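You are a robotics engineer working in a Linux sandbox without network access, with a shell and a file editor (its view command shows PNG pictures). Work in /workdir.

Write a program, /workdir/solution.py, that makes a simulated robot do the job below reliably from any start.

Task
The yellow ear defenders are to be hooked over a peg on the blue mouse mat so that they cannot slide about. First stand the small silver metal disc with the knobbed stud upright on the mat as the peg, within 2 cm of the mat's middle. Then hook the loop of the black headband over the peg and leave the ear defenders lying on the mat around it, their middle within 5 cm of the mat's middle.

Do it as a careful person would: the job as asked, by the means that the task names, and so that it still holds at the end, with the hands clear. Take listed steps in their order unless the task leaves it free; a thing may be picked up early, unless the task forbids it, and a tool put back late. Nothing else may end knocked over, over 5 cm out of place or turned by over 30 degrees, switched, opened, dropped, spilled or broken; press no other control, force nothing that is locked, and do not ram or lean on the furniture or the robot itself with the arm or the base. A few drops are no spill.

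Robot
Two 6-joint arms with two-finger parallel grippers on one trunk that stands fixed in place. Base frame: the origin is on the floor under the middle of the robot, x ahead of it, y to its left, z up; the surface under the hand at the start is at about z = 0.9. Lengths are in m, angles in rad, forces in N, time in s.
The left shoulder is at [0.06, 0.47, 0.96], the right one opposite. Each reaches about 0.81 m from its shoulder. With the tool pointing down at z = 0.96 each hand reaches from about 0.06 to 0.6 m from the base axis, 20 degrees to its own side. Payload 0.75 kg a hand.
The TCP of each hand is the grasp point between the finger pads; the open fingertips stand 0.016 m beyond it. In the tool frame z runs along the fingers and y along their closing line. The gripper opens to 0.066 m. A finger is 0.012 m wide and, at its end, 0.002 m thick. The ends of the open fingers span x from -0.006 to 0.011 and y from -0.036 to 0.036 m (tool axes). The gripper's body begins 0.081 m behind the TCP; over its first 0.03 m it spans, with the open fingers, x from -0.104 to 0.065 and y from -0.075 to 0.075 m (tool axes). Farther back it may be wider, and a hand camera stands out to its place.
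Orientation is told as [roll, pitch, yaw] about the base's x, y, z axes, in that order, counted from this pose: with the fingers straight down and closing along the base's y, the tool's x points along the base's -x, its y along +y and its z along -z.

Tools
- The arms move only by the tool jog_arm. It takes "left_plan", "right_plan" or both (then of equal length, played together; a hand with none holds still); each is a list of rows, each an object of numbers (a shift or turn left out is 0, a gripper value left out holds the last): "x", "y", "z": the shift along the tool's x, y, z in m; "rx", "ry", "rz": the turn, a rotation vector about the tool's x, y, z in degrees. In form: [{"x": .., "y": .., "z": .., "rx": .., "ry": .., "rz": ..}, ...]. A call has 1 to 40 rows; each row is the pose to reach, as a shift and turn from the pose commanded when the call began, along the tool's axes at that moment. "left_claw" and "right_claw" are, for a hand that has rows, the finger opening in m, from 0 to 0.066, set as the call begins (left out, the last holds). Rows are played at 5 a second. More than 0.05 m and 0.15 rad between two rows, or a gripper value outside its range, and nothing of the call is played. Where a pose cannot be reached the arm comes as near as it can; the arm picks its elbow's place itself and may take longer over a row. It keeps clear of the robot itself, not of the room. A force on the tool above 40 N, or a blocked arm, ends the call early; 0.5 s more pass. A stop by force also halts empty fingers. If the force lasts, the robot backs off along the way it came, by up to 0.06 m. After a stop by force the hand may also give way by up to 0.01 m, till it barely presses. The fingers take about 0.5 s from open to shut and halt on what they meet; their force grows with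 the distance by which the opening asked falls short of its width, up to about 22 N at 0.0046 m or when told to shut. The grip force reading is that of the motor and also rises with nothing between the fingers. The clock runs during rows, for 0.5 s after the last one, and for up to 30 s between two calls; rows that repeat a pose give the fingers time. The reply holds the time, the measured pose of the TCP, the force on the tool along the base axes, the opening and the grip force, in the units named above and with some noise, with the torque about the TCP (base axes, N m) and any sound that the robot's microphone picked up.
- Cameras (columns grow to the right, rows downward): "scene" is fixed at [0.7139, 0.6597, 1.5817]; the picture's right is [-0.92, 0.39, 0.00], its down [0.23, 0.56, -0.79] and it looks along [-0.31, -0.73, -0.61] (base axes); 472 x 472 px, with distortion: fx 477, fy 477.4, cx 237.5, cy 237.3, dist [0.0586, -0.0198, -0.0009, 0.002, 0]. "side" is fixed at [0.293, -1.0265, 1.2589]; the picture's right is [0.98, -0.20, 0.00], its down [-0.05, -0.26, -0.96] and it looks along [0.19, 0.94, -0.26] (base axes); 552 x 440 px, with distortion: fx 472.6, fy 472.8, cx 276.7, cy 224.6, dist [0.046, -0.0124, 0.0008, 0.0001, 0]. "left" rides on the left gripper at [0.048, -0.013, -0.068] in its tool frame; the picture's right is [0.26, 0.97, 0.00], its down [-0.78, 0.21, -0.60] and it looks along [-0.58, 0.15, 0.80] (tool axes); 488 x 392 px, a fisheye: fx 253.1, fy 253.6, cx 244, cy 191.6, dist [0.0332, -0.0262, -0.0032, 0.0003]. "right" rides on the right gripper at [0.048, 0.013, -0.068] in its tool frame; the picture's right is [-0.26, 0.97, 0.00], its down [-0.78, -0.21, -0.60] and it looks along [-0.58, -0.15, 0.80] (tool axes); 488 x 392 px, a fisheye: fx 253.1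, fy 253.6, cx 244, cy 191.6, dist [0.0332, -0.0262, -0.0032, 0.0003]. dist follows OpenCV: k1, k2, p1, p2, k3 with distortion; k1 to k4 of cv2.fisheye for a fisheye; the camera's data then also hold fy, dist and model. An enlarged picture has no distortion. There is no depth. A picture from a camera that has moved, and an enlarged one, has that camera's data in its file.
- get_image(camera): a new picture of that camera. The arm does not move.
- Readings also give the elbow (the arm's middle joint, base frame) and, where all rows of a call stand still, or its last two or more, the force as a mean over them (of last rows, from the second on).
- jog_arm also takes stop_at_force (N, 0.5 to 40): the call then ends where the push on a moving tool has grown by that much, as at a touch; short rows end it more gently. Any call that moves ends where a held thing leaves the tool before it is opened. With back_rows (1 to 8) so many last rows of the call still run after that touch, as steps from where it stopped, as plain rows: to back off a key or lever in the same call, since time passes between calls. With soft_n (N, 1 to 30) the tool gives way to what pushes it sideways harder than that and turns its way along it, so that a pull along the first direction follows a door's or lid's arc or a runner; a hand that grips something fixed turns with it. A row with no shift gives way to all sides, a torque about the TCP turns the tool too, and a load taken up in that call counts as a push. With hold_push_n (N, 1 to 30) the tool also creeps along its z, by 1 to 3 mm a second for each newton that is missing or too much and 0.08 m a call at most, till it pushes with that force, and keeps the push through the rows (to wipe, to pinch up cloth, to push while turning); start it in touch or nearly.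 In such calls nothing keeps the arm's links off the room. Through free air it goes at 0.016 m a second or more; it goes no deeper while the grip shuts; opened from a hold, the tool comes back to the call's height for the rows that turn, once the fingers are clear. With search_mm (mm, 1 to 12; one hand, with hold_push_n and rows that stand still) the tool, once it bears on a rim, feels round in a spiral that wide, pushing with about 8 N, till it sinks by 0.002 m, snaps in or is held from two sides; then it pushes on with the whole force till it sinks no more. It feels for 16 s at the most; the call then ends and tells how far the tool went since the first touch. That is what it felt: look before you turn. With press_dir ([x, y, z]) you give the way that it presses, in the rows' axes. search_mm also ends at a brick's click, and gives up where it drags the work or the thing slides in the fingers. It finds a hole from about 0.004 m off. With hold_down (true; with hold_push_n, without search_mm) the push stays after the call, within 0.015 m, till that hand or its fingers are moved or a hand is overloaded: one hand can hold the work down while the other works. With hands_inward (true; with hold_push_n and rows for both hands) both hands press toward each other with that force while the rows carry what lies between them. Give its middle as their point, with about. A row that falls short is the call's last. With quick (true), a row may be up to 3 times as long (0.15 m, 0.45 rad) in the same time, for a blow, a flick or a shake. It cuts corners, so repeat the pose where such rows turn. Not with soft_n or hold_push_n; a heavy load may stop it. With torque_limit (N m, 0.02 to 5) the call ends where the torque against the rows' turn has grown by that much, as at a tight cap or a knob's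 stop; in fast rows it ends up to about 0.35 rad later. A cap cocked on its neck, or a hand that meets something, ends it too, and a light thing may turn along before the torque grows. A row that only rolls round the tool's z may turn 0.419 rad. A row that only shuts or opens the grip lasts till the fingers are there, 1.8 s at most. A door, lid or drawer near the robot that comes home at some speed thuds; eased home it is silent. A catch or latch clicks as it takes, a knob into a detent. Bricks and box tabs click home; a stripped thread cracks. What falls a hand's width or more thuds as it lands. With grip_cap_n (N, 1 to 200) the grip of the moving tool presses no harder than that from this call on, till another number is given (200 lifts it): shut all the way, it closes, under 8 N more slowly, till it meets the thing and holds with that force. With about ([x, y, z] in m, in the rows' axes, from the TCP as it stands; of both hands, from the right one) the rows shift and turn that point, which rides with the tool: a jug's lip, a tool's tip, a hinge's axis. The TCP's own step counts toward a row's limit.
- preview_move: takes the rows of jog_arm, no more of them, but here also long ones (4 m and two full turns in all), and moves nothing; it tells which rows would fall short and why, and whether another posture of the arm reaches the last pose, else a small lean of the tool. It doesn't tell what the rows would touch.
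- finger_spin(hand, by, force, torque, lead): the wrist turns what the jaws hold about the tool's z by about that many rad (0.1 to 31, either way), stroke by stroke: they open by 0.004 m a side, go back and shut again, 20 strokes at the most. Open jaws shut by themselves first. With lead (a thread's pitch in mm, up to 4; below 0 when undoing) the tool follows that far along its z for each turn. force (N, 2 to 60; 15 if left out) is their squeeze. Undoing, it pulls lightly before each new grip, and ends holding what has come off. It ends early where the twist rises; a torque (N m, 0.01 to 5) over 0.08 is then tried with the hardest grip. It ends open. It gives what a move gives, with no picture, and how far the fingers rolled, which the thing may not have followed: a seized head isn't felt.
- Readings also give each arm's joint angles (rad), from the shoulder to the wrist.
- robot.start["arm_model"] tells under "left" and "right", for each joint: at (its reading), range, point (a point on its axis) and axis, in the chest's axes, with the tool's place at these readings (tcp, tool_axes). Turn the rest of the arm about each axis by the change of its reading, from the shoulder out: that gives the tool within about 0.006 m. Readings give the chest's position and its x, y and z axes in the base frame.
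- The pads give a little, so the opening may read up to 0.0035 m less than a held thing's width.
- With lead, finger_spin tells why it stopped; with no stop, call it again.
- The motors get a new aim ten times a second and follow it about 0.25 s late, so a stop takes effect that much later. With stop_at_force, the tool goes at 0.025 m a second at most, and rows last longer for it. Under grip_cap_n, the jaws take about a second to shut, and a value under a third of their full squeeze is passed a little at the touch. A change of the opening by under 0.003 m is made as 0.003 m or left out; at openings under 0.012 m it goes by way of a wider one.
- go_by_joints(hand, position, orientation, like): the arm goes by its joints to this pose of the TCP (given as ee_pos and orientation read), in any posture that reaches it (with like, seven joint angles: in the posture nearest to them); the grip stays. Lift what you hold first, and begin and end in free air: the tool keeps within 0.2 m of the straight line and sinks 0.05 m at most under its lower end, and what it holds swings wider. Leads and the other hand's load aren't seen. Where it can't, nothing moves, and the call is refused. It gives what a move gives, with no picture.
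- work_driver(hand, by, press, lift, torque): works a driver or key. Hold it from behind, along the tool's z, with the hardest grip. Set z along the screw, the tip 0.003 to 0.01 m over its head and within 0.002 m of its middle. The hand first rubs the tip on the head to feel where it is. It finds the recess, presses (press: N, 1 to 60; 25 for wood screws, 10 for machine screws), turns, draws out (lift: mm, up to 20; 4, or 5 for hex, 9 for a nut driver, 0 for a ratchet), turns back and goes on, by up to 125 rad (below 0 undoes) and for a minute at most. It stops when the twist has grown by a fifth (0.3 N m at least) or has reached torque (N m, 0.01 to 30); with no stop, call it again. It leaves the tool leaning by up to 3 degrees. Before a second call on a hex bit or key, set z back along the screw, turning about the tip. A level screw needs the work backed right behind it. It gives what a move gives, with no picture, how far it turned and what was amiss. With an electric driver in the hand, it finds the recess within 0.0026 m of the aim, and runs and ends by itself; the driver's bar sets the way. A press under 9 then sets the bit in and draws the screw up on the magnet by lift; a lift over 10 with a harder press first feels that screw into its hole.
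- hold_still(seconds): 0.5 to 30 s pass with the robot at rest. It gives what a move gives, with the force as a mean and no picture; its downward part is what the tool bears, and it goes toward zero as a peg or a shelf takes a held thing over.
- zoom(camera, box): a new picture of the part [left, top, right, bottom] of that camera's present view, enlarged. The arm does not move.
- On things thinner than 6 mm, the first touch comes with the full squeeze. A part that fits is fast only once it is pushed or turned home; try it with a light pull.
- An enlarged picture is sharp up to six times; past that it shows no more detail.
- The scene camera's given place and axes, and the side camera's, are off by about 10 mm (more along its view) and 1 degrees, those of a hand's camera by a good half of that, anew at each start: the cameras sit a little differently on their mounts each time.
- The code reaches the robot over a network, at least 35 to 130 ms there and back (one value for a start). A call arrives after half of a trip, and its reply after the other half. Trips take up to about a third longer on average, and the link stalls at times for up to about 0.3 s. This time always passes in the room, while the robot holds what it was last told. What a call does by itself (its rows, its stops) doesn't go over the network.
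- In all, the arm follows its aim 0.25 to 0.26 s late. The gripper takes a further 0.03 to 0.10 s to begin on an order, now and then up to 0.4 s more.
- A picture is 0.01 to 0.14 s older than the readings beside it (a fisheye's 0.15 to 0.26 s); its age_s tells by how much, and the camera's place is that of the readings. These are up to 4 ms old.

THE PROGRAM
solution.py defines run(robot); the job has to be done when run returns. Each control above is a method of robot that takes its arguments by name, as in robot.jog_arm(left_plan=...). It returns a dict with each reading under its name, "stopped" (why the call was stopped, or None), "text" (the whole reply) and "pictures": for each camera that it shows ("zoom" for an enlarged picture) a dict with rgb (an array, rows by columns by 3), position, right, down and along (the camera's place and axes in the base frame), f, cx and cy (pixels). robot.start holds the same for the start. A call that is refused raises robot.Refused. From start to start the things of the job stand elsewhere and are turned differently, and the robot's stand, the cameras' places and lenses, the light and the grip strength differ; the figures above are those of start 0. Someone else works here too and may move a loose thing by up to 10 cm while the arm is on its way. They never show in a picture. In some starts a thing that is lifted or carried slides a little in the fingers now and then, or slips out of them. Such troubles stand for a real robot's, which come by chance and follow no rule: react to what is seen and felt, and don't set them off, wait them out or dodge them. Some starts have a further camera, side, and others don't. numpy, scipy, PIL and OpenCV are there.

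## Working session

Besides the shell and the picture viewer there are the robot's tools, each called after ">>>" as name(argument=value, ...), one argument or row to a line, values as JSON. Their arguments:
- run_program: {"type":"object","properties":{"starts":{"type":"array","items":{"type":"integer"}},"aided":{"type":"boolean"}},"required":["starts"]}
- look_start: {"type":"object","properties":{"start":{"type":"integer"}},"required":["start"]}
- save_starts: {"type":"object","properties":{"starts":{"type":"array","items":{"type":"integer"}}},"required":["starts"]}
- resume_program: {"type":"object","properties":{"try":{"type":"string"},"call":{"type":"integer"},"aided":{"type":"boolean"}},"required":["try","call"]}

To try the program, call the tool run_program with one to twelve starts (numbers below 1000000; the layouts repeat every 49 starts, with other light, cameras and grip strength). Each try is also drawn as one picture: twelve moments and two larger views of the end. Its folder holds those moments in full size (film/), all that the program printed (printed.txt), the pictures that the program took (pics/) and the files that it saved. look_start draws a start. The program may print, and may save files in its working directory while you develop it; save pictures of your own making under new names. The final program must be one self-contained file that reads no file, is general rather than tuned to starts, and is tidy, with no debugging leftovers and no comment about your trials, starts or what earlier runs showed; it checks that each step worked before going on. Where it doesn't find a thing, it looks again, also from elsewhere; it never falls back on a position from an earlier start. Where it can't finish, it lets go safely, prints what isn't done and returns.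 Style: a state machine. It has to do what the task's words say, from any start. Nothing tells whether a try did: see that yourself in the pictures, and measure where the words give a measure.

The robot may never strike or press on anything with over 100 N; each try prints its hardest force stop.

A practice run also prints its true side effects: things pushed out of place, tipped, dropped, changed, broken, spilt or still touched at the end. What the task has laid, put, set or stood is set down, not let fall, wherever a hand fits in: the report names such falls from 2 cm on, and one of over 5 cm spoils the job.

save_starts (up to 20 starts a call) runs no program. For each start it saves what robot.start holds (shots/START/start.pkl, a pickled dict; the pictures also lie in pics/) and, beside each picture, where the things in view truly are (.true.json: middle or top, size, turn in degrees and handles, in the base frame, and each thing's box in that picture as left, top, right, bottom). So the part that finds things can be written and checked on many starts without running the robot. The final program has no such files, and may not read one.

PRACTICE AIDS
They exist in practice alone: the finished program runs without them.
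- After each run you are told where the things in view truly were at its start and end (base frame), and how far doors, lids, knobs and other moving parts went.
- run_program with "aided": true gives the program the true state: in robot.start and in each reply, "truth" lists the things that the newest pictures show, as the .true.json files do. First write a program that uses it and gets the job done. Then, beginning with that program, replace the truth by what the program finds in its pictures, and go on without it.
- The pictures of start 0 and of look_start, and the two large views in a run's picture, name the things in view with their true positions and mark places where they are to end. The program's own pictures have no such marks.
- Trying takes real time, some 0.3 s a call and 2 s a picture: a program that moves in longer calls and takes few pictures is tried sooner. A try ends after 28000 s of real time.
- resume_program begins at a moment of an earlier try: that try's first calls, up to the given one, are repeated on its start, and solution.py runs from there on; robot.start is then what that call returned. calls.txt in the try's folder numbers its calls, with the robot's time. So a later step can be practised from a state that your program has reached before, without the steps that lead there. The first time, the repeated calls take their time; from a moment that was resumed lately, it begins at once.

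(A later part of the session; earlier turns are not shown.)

View /workdir/pics/m_scene0.png

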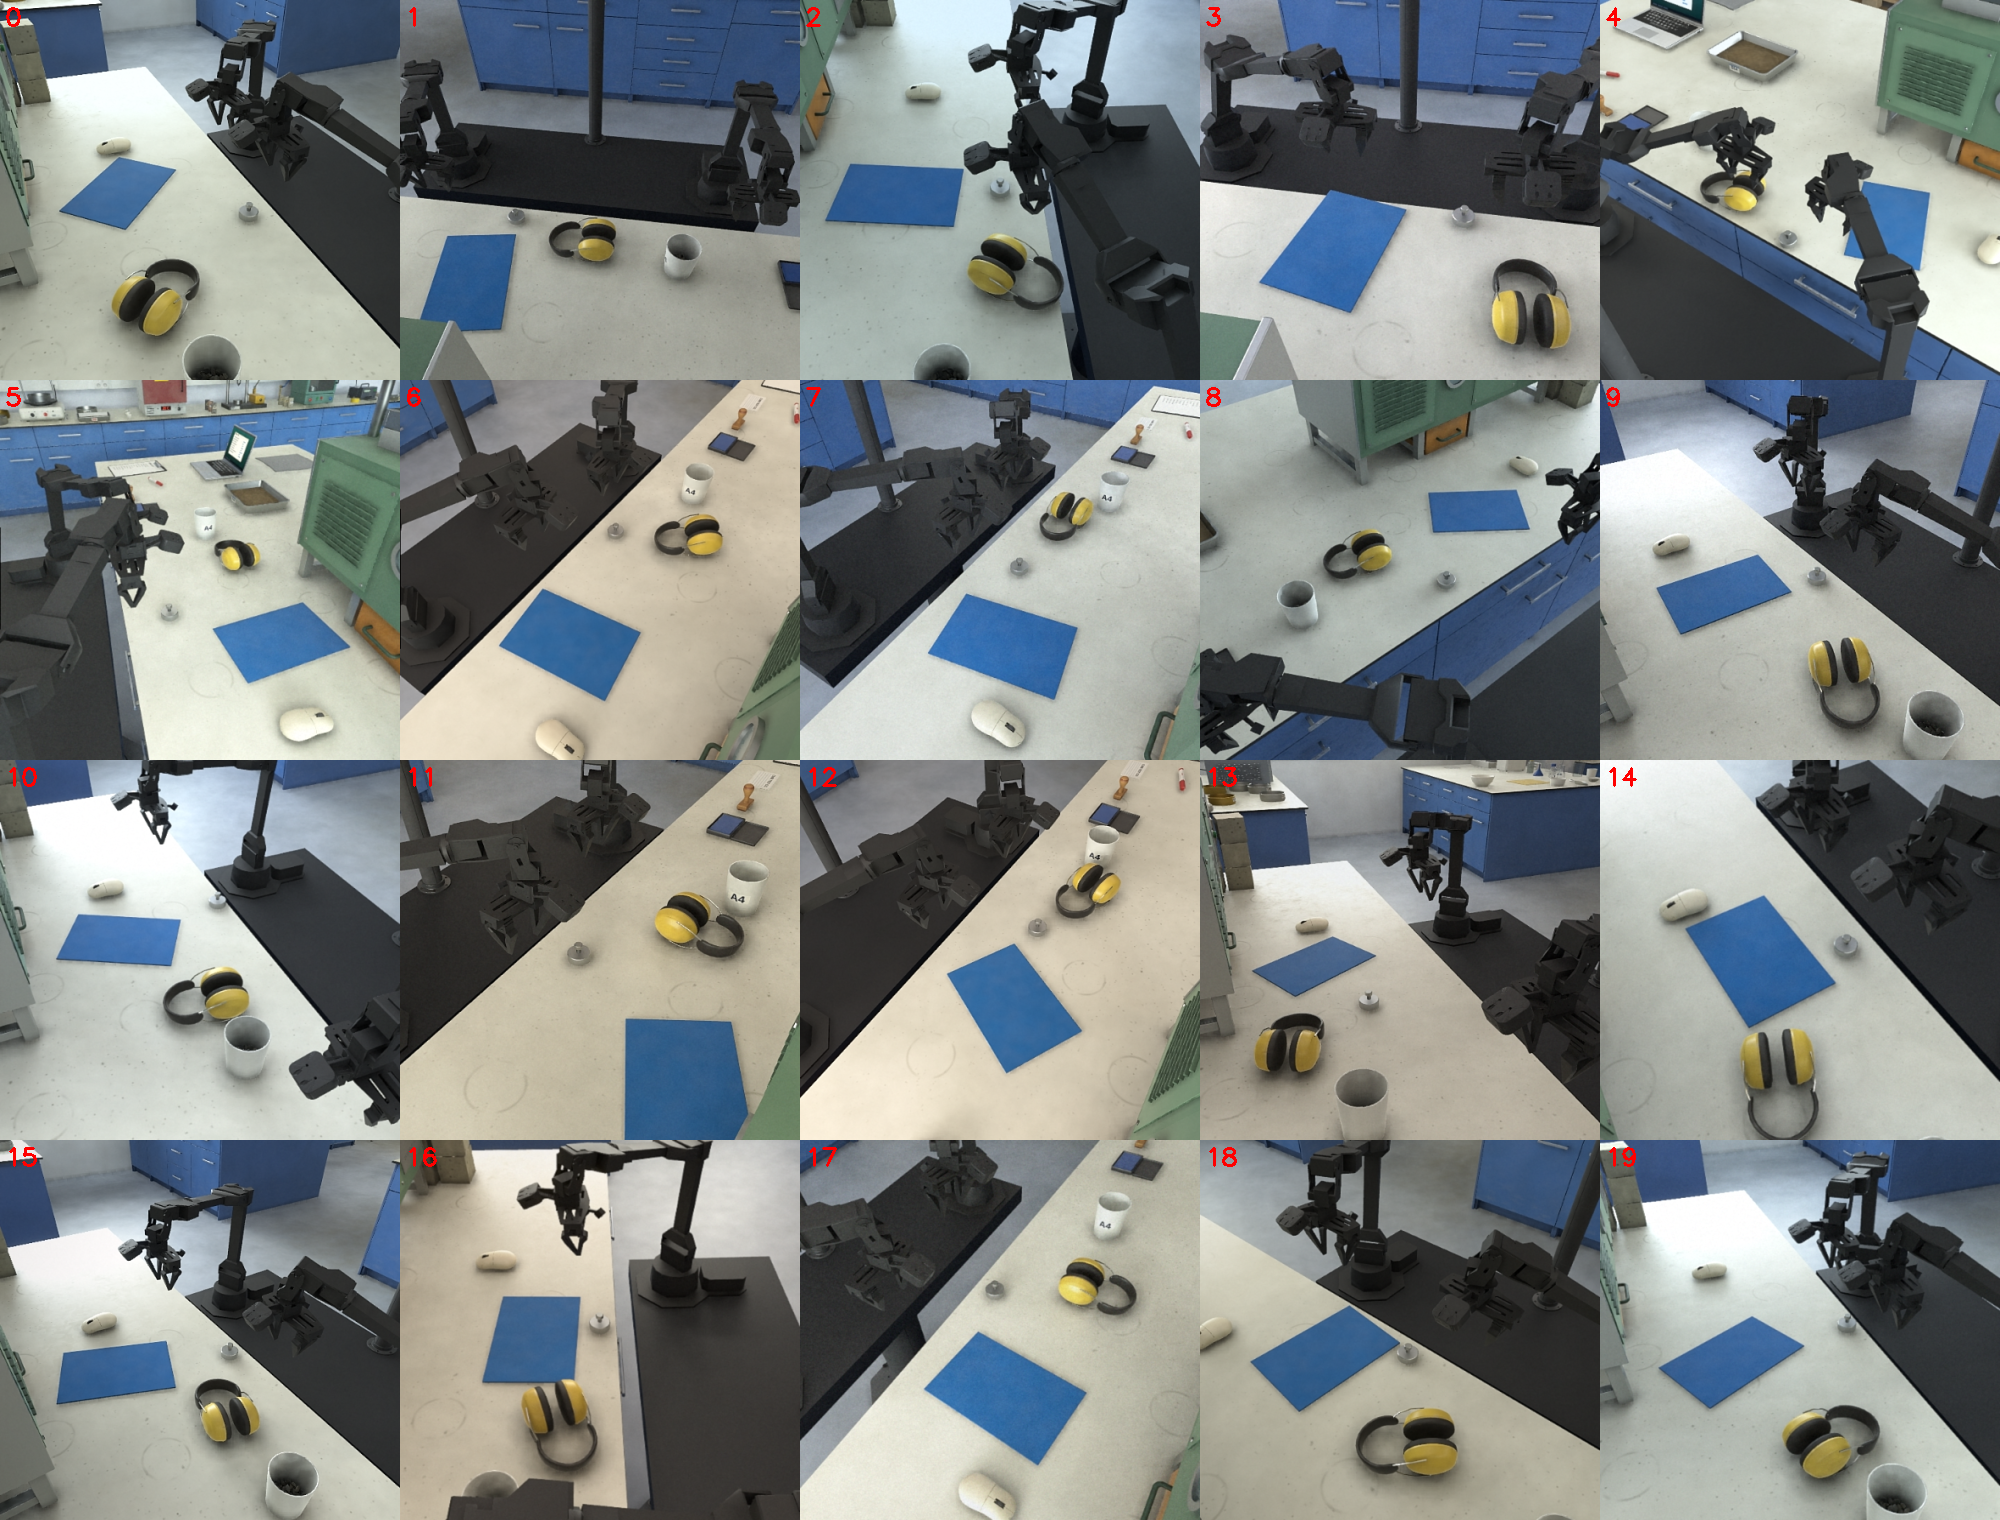

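View /workdir/pics/m_scene1.png

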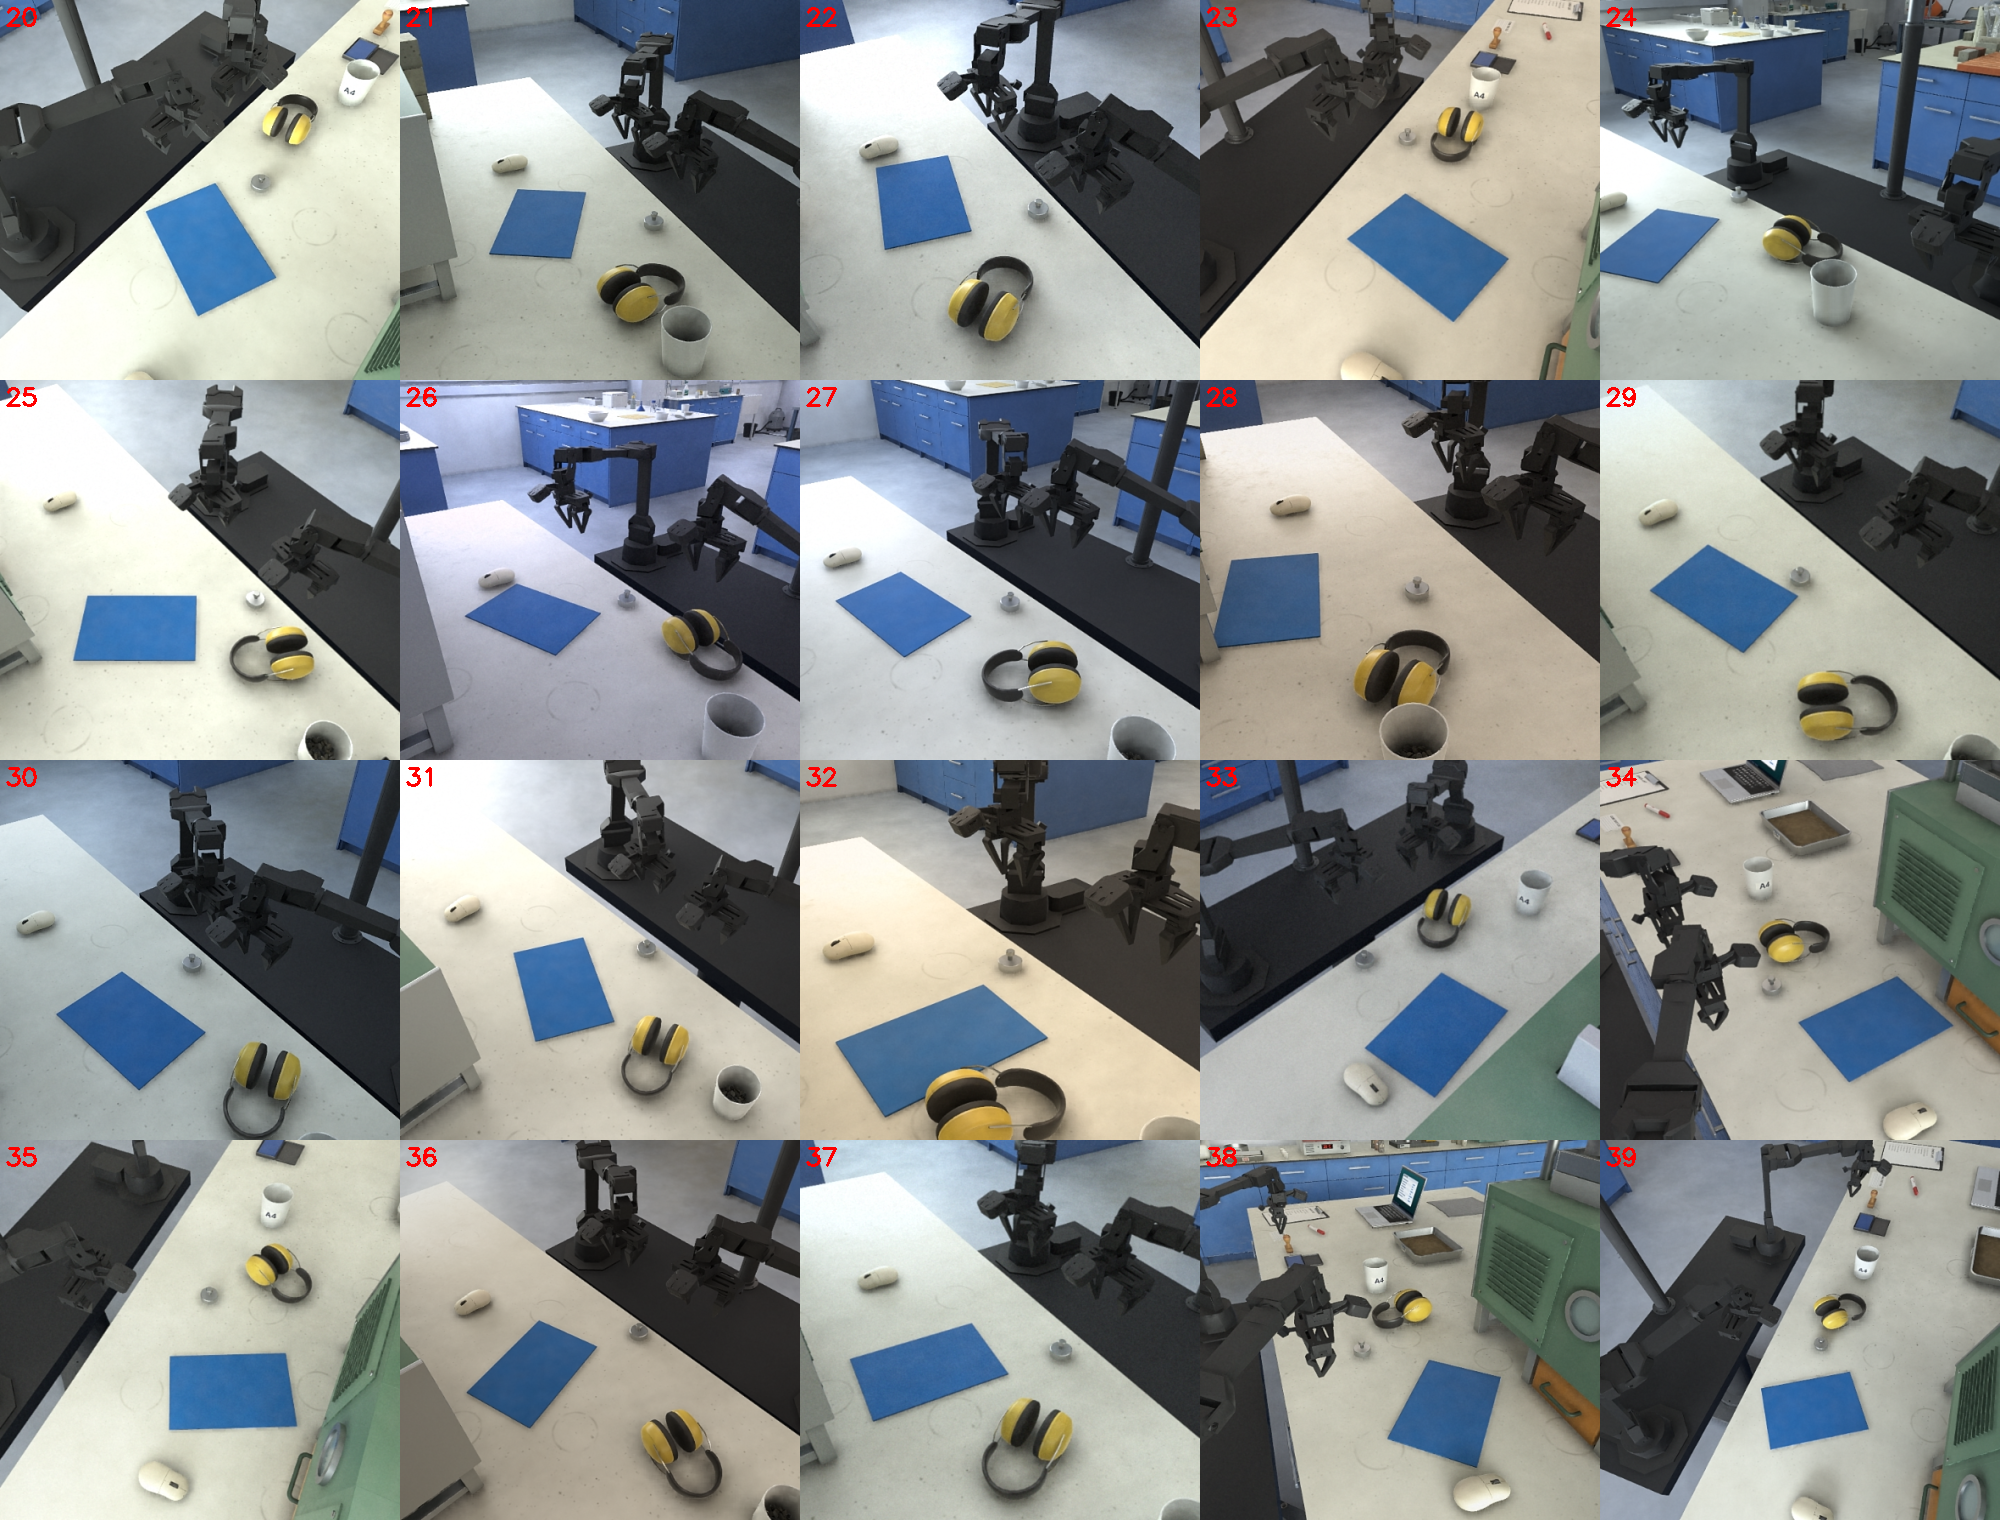

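View /workdir/pics/m_side0.png

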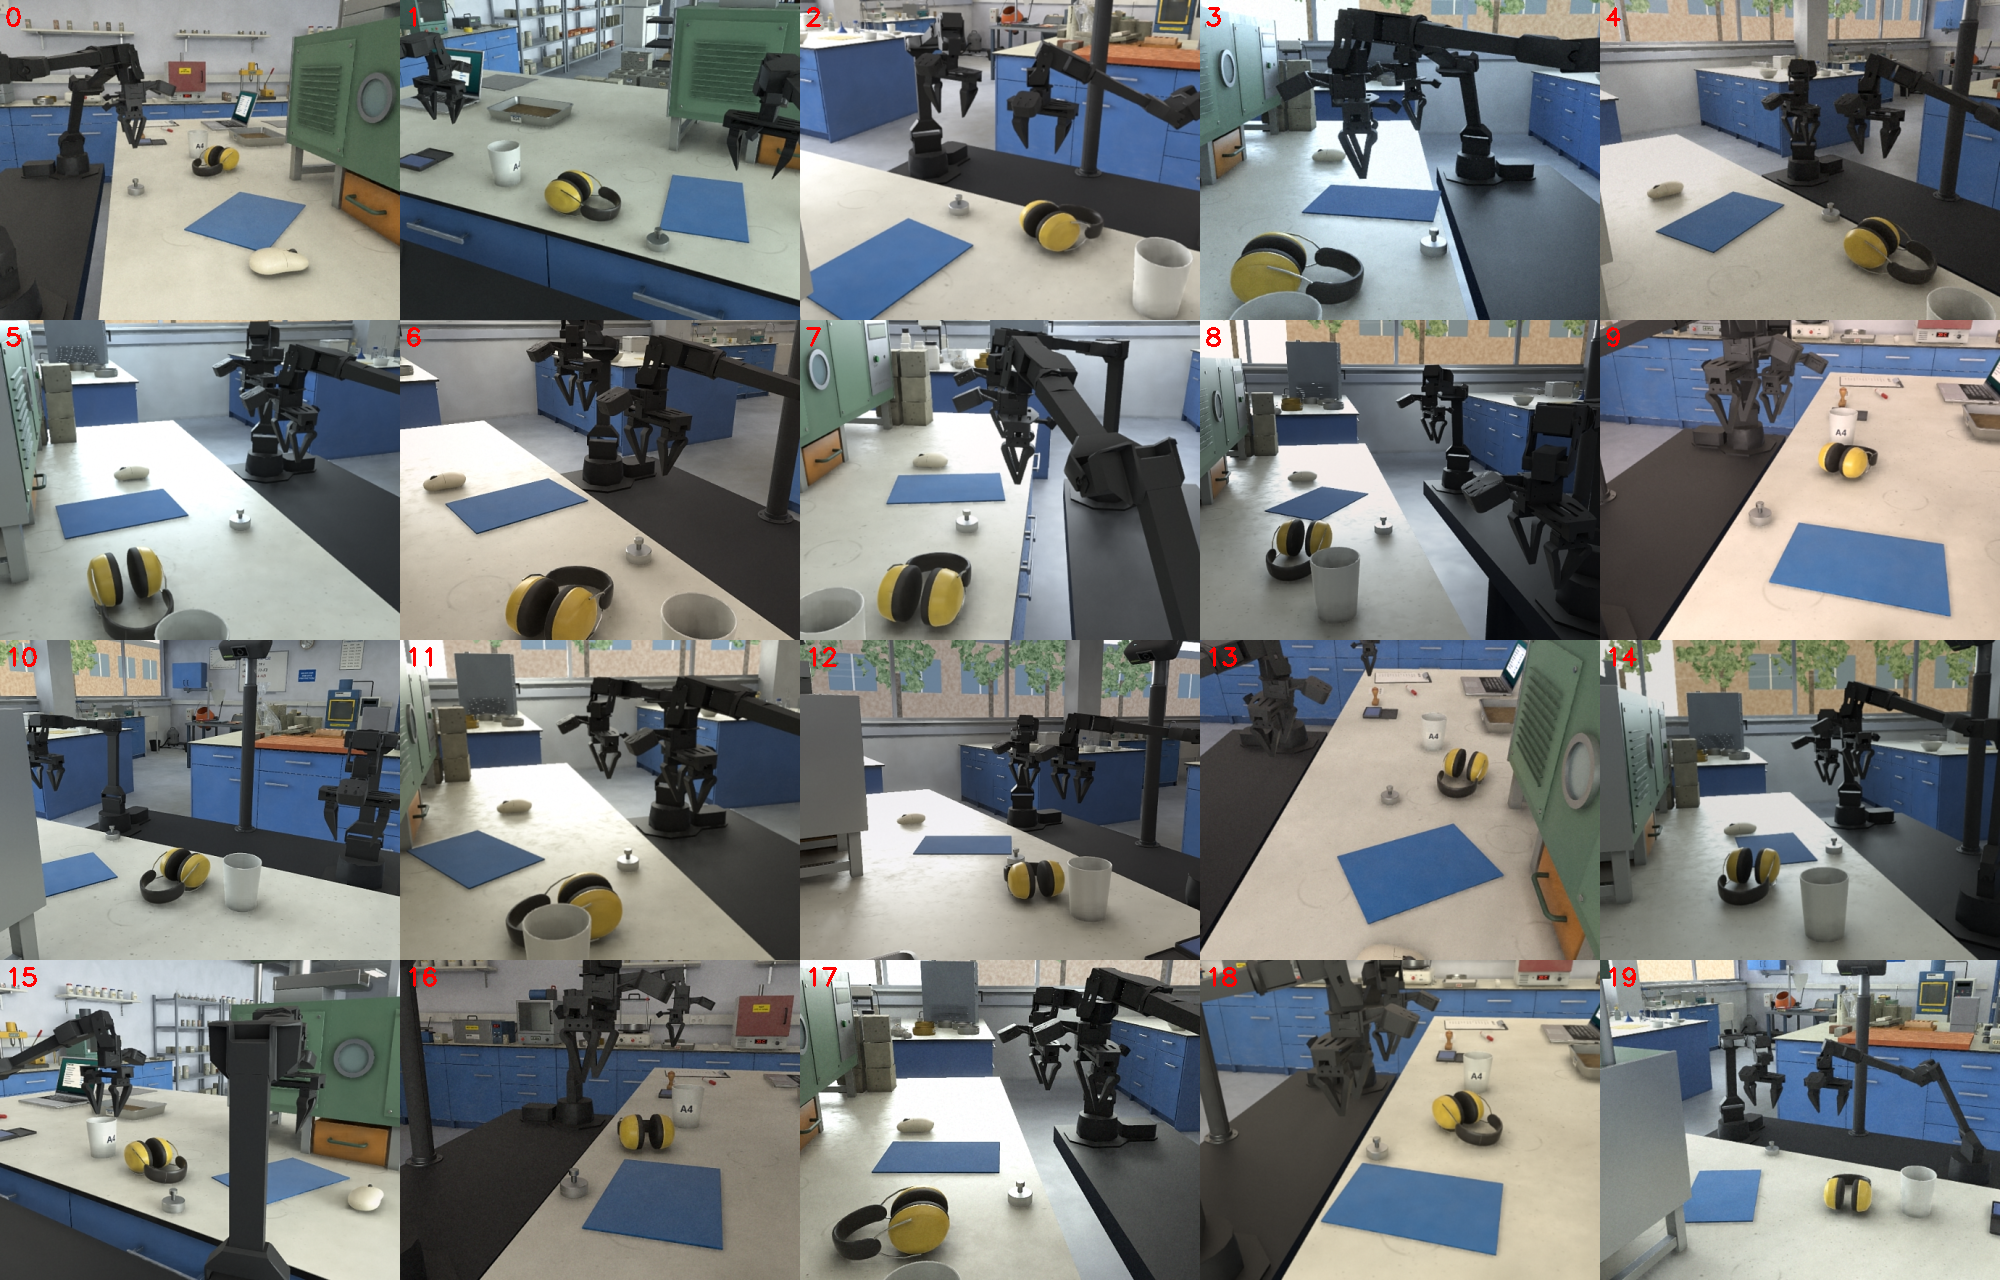

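View /workdir/pics/m_left0.png

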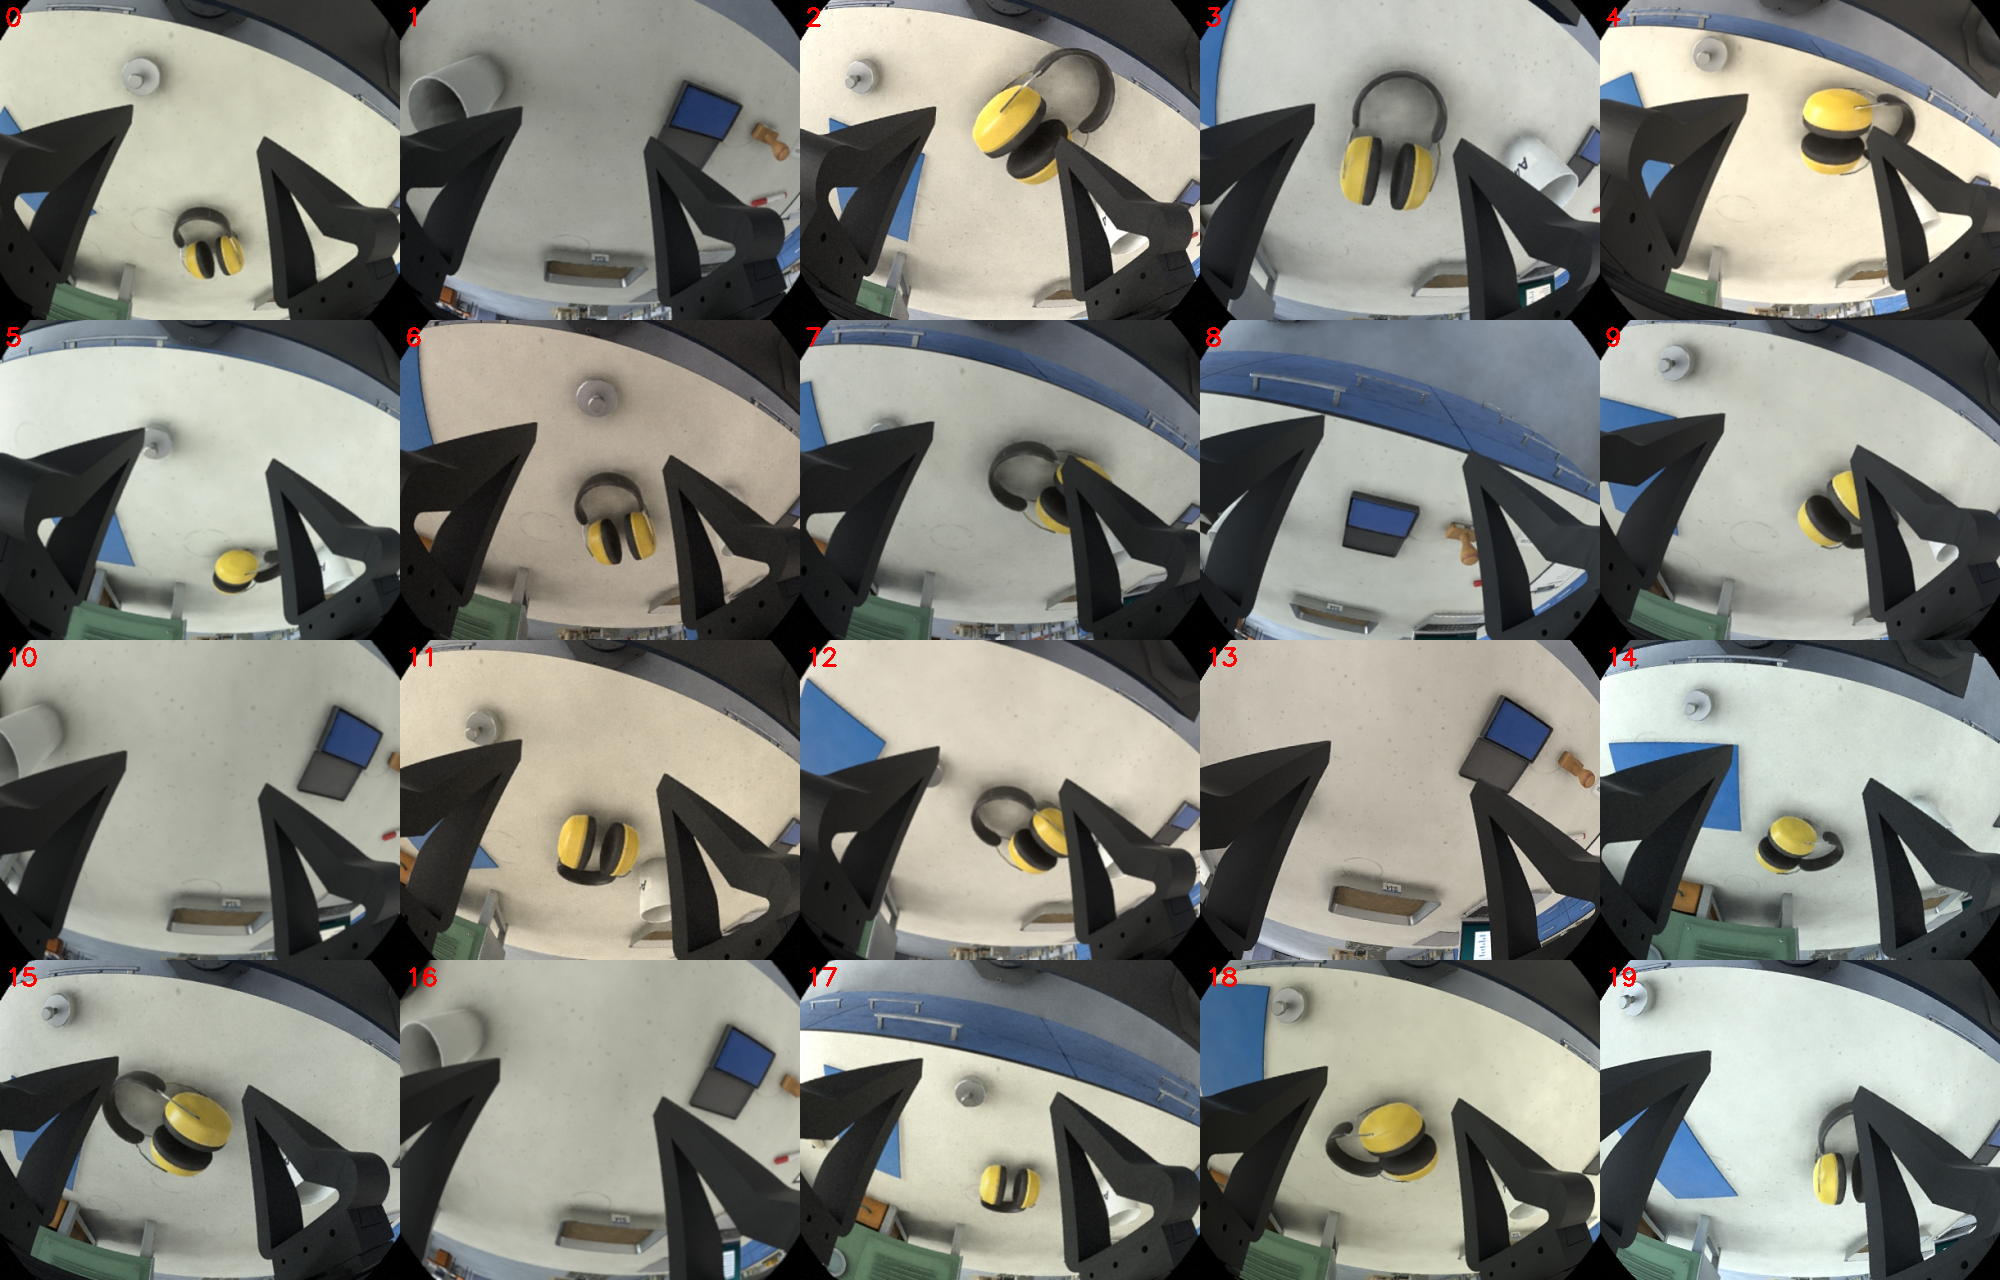

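```bash
cd /workdir; cat > summ2.py <<'E'
import json,glob,pickle,numpy as np
L=np.array([0.06,0.47]);R=np.array([0.06,-0.47])
sizes=set()
for i in range(40):
    s=pickle.load(open(f'shots/{i}/start.pkl','rb'))
    T={}
    for f in glob.glob(f'shots/{i}/pics/*.true.json'):
        for t in json.load(open(f))['things']: T[t['name']]=t
    d=np.array(T['pull-off dolly']['centre'][:2]);m=np.array(T['mouse mat']['centre'][:2]);e=np.array(T['ear defenders']['centre'][:2]);h=np.array(T['ear defenders']['handles'][0][:2])
    for n in T:
        if 'size' in T[n]: sizes.add((n,tuple(T[n]['size']),tuple(T[n]['foot_top_z'])))
    n=np.linalg.norm
    b=[(k[15:],v['handles'][0][:2]) for k,v in T.items() if 'bench' in k][:1]
    c=T.get('gravel cup',{}).get('centre')
    print(f"{i:2d} dolly R{n(d-R):.2f} L{n(d-L):.2f} mat R{n(m-R):.2f} L{n(m-L):.2f} ear R{n(e-R):.2f} L{n(e-L):.2f} apex R{n(h-R):.2f} L{n(h-L):.2f} cup {c and c[:2]} {n(e-c[:2]) if c else 0:.2f} {n(h-c[:2]) if c else 0:.2f}",b,s['left_ee_pos'][:2],s['right_ee_pos'][:2])
print(sizes)
print(set(tuple(map(tuple,pickle.load(open(f'shots/{i}/start.pkl','rb'))['arm_model']['left']['point'][:2])) for i in range(40)))
E
python3 summ2.py
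```

```text
 0 dolly R0.51 L0.55 mat R0.56 L0.90 ear R0.82 L0.62 apex R0.73 L0.59 cup None 0.00 0.00 [('front third drawer', [0.218, -0.19])] [0.2876, 0.0412] [0.2979, -0.1912]
 1 dolly R0.40 L0.70 mat R0.55 L0.86 ear R0.62 L0.55 apex R0.55 L0.62 cup [0.448, 0.32] 0.28 0.37 [('front second drawer', [0.268, 0.44])] [0.3968, 0.4693] [0.3977, -0.346]
 2 dolly R0.41 L0.69 mat R0.61 L0.82 ear R0.63 L0.44 apex R0.64 L0.36 cup [0.45, 0.326] 0.26 0.28 [('front third drawer', [0.218, -0.29])] [0.2892, 0.0289] [0.2829, -0.2131]
 3 dolly R0.70 L0.33 mat R0.52 L0.61 ear R0.90 L0.44 apex R0.86 L0.36 cup [0.45, 0.553] 0.23 0.24 [('front third drawer', [0.218, -0.14])] [0.3829, 0.2951] [0.2862, -0.0492]
 4 dolly R0.50 L0.57 mat R0.53 L0.84 ear R0.74 L0.40 apex R0.81 L0.33 cup None 0.00 0.00 [('front third drawer', [0.268, -0.19])] [0.2811, 0.0721] [0.3013, -0.1866]
 5 dolly R0.58 L0.54 mat R0.64 L0.84 ear R0.94 L0.63 apex R1.00 L0.60 cup None 0.00 0.00 [('front third drawer', [0.218, -0.09])] [0.2764, 0.0889] [0.2593, -0.13]
 6 dolly R0.60 L0.46 mat R0.40 L0.84 ear R0.77 L0.53 apex R0.69 L0.51 cup [0.419, 0.37] 0.22 0.26 [('front third drawer', [0.218, -0.19])] [0.2775, 0.0844] [0.2795, -0.218]
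 7 dolly R0.51 L0.66 mat R0.47 L0.91 ear R0.72 L0.48 apex R0.65 L0.54 cup [0.5, 0.336] 0.19 0.28 [('front third drawer', [0.268, -0.19])] [0.2876, 0.0396] [0.3413, -0.2421]
 8 dolly R0.72 L0.53 mat R0.65 L0.85 ear R0.97 L0.65 apex R1.06 L0.65 cup [0.6, 0.501] 0.23 0.17 [('front second drawer', [0.368, 0.54])] [0.3213, 0.7248] [0.2752, -0.0926]
 9 dolly R0.41 L0.64 mat R0.51 L0.84 ear R0.78 L0.48 apex R0.87 L0.48 cup [0.414, 0.37] 0.18 0.12 [('front third drawer', [0.218, -0.19])] [0.2872, 0.042] [0.2803, -0.2172]
10 dolly R0.26 L0.80 mat R0.55 L0.89 ear R0.67 L0.57 apex R0.71 L0.65 cup [0.45, 0.245] 0.18 0.22 [] [0.3967, 0.4702] [0.3893, -0.4517]
11 dolly R0.48 L0.62 mat R0.65 L0.95 ear R0.75 L0.58 apex R0.81 L0.66 cup [0.557, 0.27] 0.15 0.16 [('front third drawer', [0.218, -0.29])] [0.2813, 0.0712] [0.3406, -0.2427]
12 dolly R0.69 L0.51 mat R0.55 L0.72 ear R0.87 L0.46 apex R0.78 L0.48 cup [0.45, 0.461] 0.18 0.26 [('front third drawer', [0.218, -0.19])] [0.2972, 0.1935] [0.2727, -0.0979]
13 dolly R0.62 L0.68 mat R0.55 L0.94 ear R0.84 L0.77 apex R0.76 L0.79 cup [0.629, 0.32] 0.27 0.34 [('front second drawer', [0.218, 0.44])] [0.3973, 0.4699] [0.2932, -0.2]
14 dolly R0.60 L0.45 mat R0.63 L0.62 ear R0.92 L0.54 apex R1.01 L0.55 cup [0.45, 0.536] 0.27 0.22 [('front third drawer', [0.218, 0.11])] [0.2757, 0.2222] [0.2788, -0.0789]
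15 dolly R0.37 L0.68 mat R0.56 L0.92 ear R0.60 L0.59 apex R0.52 L0.65 cup [0.45, 0.247] 0.25 0.34 [('front third drawer', [0.218, -0.19])] [0.2891, 0.0291] [0.3845, -0.367]
16 dolly R0.32 L0.73 mat R0.45 L0.76 ear R0.63 L0.48 apex R0.69 L0.39 cup [0.45, 0.277] 0.21 0.17 [('front third drawer', [0.218, -0.19])] [0.3973, 0.4707] [0.3125, -0.2782]
17 dolly R0.63 L0.53 mat R0.58 L0.82 ear R0.86 L0.64 apex R0.93 L0.71 cup None 0.00 0.00 [('front third drawer', [0.318, -0.09])] [0.2727, 0.1015] [0.3029, -0.1837]
18 dolly R0.40 L0.65 mat R0.38 L0.84 ear R0.65 L0.62 apex R0.64 L0.71 cup [0.494, 0.32] 0.30 0.37 [('front third drawer', [0.218, -0.24])] [0.29, 0.023] [0.299, -0.3501]
19 dolly R0.37 L0.67 mat R0.61 L0.82 ear R0.77 L0.50 apex R0.71 L0.44 cup [0.45, 0.364] 0.18 0.21 [('front third drawer', [0.218, -0.29])] [0.286, 0.0471] [0.3082, -0.175]
20 dolly R0.60 L0.59 mat R0.45 L0.78 ear R0.78 L0.38 apex R0.85 L0.32 cup [0.45, 0.447] 0.22 0.15 [('front third drawer', [0.218, -0.24])] [0.2783, 0.082] [0.2632, -0.1214]
21 dolly R0.50 L0.56 mat R0.58 L0.82 ear R0.77 L0.49 apex R0.72 L0.43 cup [0.48, 0.37] 0.18 0.22 [('front third drawer', [0.218, -0.19])] [0.2835, 0.0621] [0.2998, -0.189]
22 dolly R0.42 L0.63 mat R0.49 L0.91 ear R0.68 L0.61 apex R0.60 L0.59 cup [0.571, 0.32] 0.28 0.35 [('front third drawer', [0.218, -0.24])] [0.2879, 0.0368] [0.3317, -0.2554]
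23 dolly R0.66 L0.42 mat R0.53 L0.82 ear R0.76 L0.48 apex R0.69 L0.54 cup [0.45, 0.421] 0.24 0.33 [('front third drawer', [0.218, -0.19])] [0.2687, 0.1102] [0.269, -0.1086]
24 dolly R0.29 L0.75 mat R0.55 L0.85 ear R0.62 L0.47 apex R0.69 L0.38 cup [0.45, 0.272] 0.22 0.18 [] [0.3965, 0.4692] [0.3757, -0.403]
25 dolly R0.51 L0.54 mat R0.63 L0.80 ear R0.69 L0.46 apex R0.69 L0.55 cup [0.45, 0.364] 0.23 0.27 [('front second drawer', [0.218, 0.29])] [0.2776, 0.0845] [0.3102, -0.1724]
26 dolly R0.40 L0.71 mat R0.56 L0.91 ear R0.62 L0.47 apex R0.70 L0.41 cup [0.5, 0.286] 0.26 0.19 [('front third drawer', [0.268, -0.19])] [0.2891, 0.025] [0.4045, -0.3637]
27 dolly R0.54 L0.57 mat R0.59 L0.83 ear R0.80 L0.50 apex R0.79 L0.59 cup None 0.00 0.00 [('front third drawer', [0.268, -0.19])] [0.2816, 0.0709] [0.2607, -0.1271]
28 dolly R0.51 L0.68 mat R0.68 L0.95 ear R0.75 L0.61 apex R0.66 L0.59 cup [0.624, 0.27] 0.19 0.27 [('front third drawer', [0.218, -0.29])] [0.2843, 0.0601] [0.2821, -0.2139]
29 dolly R0.48 L0.67 mat R0.57 L0.83 ear R0.82 L0.53 apex R0.83 L0.44 cup [0.45, 0.426] 0.23 0.17 [('front third drawer', [0.218, -0.24])] [0.2785, 0.0817] [0.2817, -0.2153]
30 dolly R0.41 L0.64 mat R0.62 L0.70 ear R0.82 L0.41 apex R0.89 L0.46 cup [0.45, 0.437] 0.17 0.13 [('front third drawer', [0.218, -0.24])] [0.2766, 0.0884] [0.2751, -0.0915]
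31 dolly R0.47 L0.60 mat R0.60 L0.79 ear R0.82 L0.57 apex R0.90 L0.63 cup [0.5, 0.369] 0.19 0.20 [('front third drawer', [0.268, -0.24])] [0.2764, 0.0898] [0.2626, -0.1235]
32 dolly R0.36 L0.71 mat R0.62 L0.71 ear R0.78 L0.59 apex R0.74 L0.51 cup [0.45, 0.346] 0.23 0.19 [('front third drawer', [0.218, -0.14])] [0.2688, 0.1098] [0.3055, -0.1798]
33 dolly R0.37 L0.72 mat R0.60 L0.89 ear R0.60 L0.53 apex R0.55 L0.62 cup [0.5, 0.282] 0.27 0.34 [('front third drawer', [0.268, -0.14])] [0.2867, 0.0462] [0.2867, -0.2088]
34 dolly R0.69 L0.58 mat R0.66 L0.85 ear R0.86 L0.62 apex R0.92 L0.71 cup None 0.00 0.00 [('front third drawer', [0.218, -0.09])] [0.2707, 0.1058] [0.2718, -0.1]
35 dolly R0.68 L0.60 mat R0.66 L0.88 ear R0.88 L0.65 apex R0.92 L0.74 cup [0.548, 0.42] 0.25 0.32 [('front third drawer', [0.268, -0.14])] [0.3388, 0.7061] [0.3101, -0.1718]
36 dolly R0.49 L0.54 mat R0.61 L0.78 ear R0.88 L0.45 apex R0.96 L0.44 cup None 0.00 0.00 [('front third drawer', [0.218, -0.14])] [0.2586, 0.1309] [0.2579, -0.1337]
37 dolly R0.53 L0.53 mat R0.63 L0.79 ear R0.82 L0.56 apex R0.90 L0.61 cup [0.45, 0.458] 0.28 0.28 [('front third drawer', [0.218, -0.19])] [0.2788, 0.0796] [0.3123, -0.1673]
38 dolly R0.67 L0.57 mat R0.60 L0.87 ear R0.88 L0.63 apex R0.82 L0.56 cup [0.622, 0.42] 0.22 0.25 [('front third drawer', [0.218, -0.14])] [0.3454, 0.6984] [0.3158, -0.1621]
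39 dolly R0.62 L0.61 mat R0.51 L0.82 ear R0.76 L0.52 apex R0.85 L0.54 cup [0.5, 0.403] 0.24 0.18 [('front second drawer', [0.268, 0.49])] [0.3626, 0.6745] [0.2573, -0.1334]
{('gravel cup', (0.09, 0.09, 0.11), (0.9, 1.01)), ('ear defenders', (0.126, 0.191, 0.082), (0.9, 0.982)), ('computer mouse', (0.063, 0.112, 0.038), (0.9, 0.938)), ('rubber stamp', (0.062, 0.032, 0.078), (0.9, 0.978)), ('mouse mat', (0.3, 0.2, 0.004), (0.9, 0.904)), ('pull-off dolly', (0.05, 0.05, 0.044), (0.9, 0.944)), ('index card', (0.127, 0.076, 0.002), (0.9, 0.902)), ('ink pad', (0.11, 0.144, 0.016), (0.9, 0.916))}
{((0.06, 0.47, -0.048), (0.06, 0.47, 0.0)), ((0.06, 0.47, -0.0481), (0.06, 0.47, 0.0))}
```

```bash
mkdir -p /workdir/dev && cd /workdir && cat > dev/lib0.py <<'E'
import numpy as np, pickle, time, cv2
from scipy.spatial.transform import Rotation as Rot
R0=np.diag([-1.,1,-1])
def rmat(o): return Rot.from_euler('xyz',o).as_matrix()@R0
def rpy(R): return Rot.from_matrix(R@R0.T).as_euler('xyz')
def Rz(a): return Rot.from_rotvec([0,0,a]).as_matrix()
def tool(yaw,tilt=0,az=0):
    ax=np.array([np.sin(az),-np.cos(az),0.])
    return Rot.from_rotvec(ax*tilt).as_matrix()@Rz(yaw)@R0
class B:
    def __init__(s,robot):
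        s.r=robot; s.last=dict(robot.start); s.n=0; s.log=[]; s.truth={}
        s.note(robot.start,'start')
    def note(s,rep,tag):
        s.last.update(rep)
        for t in rep.get('truth',[]) or []: s.truth[t['name']]=t
        s.log.append((tag,{k:v for k,v in rep.items()}))
        return rep
    def save(s): pickle.dump(s.log,open('log.pkl','wb'))
    def pose(s,h): return np.array(s.last[h+'_ee_pos']),rmat(s.last[h+'_orientation'])
    def show(s,h,tag=''):
        l=s.last
        print(tag,'t',l['time'],l[h+'_ee_pos'],np.round(np.degrees(l[h+'_orientation']),1),'F',l[h+'_wrist_force'],'T',l[h+'_wrist_torque'],'w',l[h+'_grip_width'],l[h+'_gripper_force'],l.get('stopped'))
    def move(s,h,p,R=None,claw=None,step=0.03,astep=0.12,tag='',hold=0,**kw):
        p0,Ra=s.pose(h)
        R=Ra if R is None else R
        d=Ra.T@(np.array(p)-p0); rv=Rot.from_matrix(Ra.T@R).as_rotvec()
        n=int(min(40-hold,max(1,np.ceil(max(np.linalg.norm(d)/step,np.linalg.norm(rv)/astep)))))
        rows=[dict(zip(['x','y','z','rx','ry','rz'],map(float,np.r_[d*k/n,np.degrees(rv)*k/n]))) for k in range(1,n+1)]
        rows+= [rows[-1]]*hold
        a={h+'_plan':rows}
        if claw is not None: a[h+'_claw']=claw
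        rep=s.note(s.r.jog_arm(**a,**kw),tag); s.show(h,tag); return rep
    def grip(s,h,w,n=4,tag='grip',**kw):
        rep=s.note(s.r.jog_arm(**{h+'_plan':[{'x':0.}]*n,h+'_claw':w},**kw),tag); s.show(h,tag); return rep
    def img(s,c,tag=''): return s.note(s.r.get_image(camera=c),tag)
    def zoom(s,c,box,tag=''): return s.note(s.r.zoom(camera=c,box=[int(b) for b in box]),tag)
def project(pic,P):
    M=np.array([pic['right'],pic['down'],pic['along']]); X=(np.atleast_2d(P)-pic['position'])@M.T
    d=pic.get('dist'); fy=pic.get('fy',pic['f'])
    if pic.get('model')=='fisheye':
        r=np.hypot(X[:,0],X[:,1])+1e-12; t=np.arctan2(r,X[:,2]); t2=t*t
        td=t*(1+t2*(d[0]+t2*(d[1]+t2*(d[2]+t2*d[3])))); u=X[:,0]/r*td; v=X[:,1]/r*td
    else:
        u=X[:,0]/X[:,2]; v=X[:,1]/X[:,2]
        if d is not None:
            r2=u*u+v*v; k=1+r2*(d[0]+r2*(d[1]+r2*d[4]))
            u,v=u*k+2*d[2]*u*v+d[3]*(r2+2*u*u), v*k+d[2]*(r2+2*v*v)+2*d[3]*u*v
    return np.c_[pic['cx']+pic['f']*u,pic['cy']+fy*v]
E
cat > dev/e1.py <<'E'
def run(robot):
    b=B(robot)
    print(robot.start.keys(), type(robot.start.get('truth')))
    print(robot.start.get('truth'))
    e=b.truth['ear defenders']; c=np.array(e['centre']); d=np.array(b.truth['pull-off dolly']['centre'])
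    for cam in ['scene','side']:
        for P,w in ((c,70),(d,35)):
            u=project(robot.start['pictures'][cam],P)[0]
            H,W=robot.start['pictures'][cam]['rgb'].shape[:2]
            try:
                r=b.zoom(cam,[max(0,u[0]-w),max(0,u[1]-w),min(W,u[0]+w),min(H,u[1]+w)])
                print({k:(v if k!='rgb' else v.shape) for k,v in r['pictures']['zoom'].items()})
            except robot.Refused as x: print('refused',x)
    print(r['text'])
    t=time.time()
    r=b.move('left',c+[-0.02,0,0.12],tool(0))
    print(r['text'],r['pictures'].keys(),time.time()-t)
    r=b.move('left',c+[-0.02,0,0.12],tool(0))
    for yaw in (-45,-90,-135,45):
        r=b.move('left',c+[0,0,0.10],tool(np.radians(yaw)))
    r=b.move('left',d+[0.0,0,0.12],tool(0))
    r=b.move('left',d+[0.0,0,0.05],tool(0))
    r=b.move('left',d+[-0.03,0,0.05],tool(0))
    r=b.move('left',d+[0.0,0,0.12],tool(0))
    r=b.note(robot.preview_move(left_plan=[{'x':-0.3},{'x':-0.6}]),'prev'); print(r)
    r=b.note(robot.go_by_joints(hand='left',position=[0.4,0.3,1.1],orientation=[0,0,0]),'gbj'); print(r['text'])
    r=b.note(robot.hold_still(seconds=0.5),'hold'); print(r['text'])
    b.save()
E
cat dev/lib0.py dev/e1.py > solution.py
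```

```text
(no output)
```

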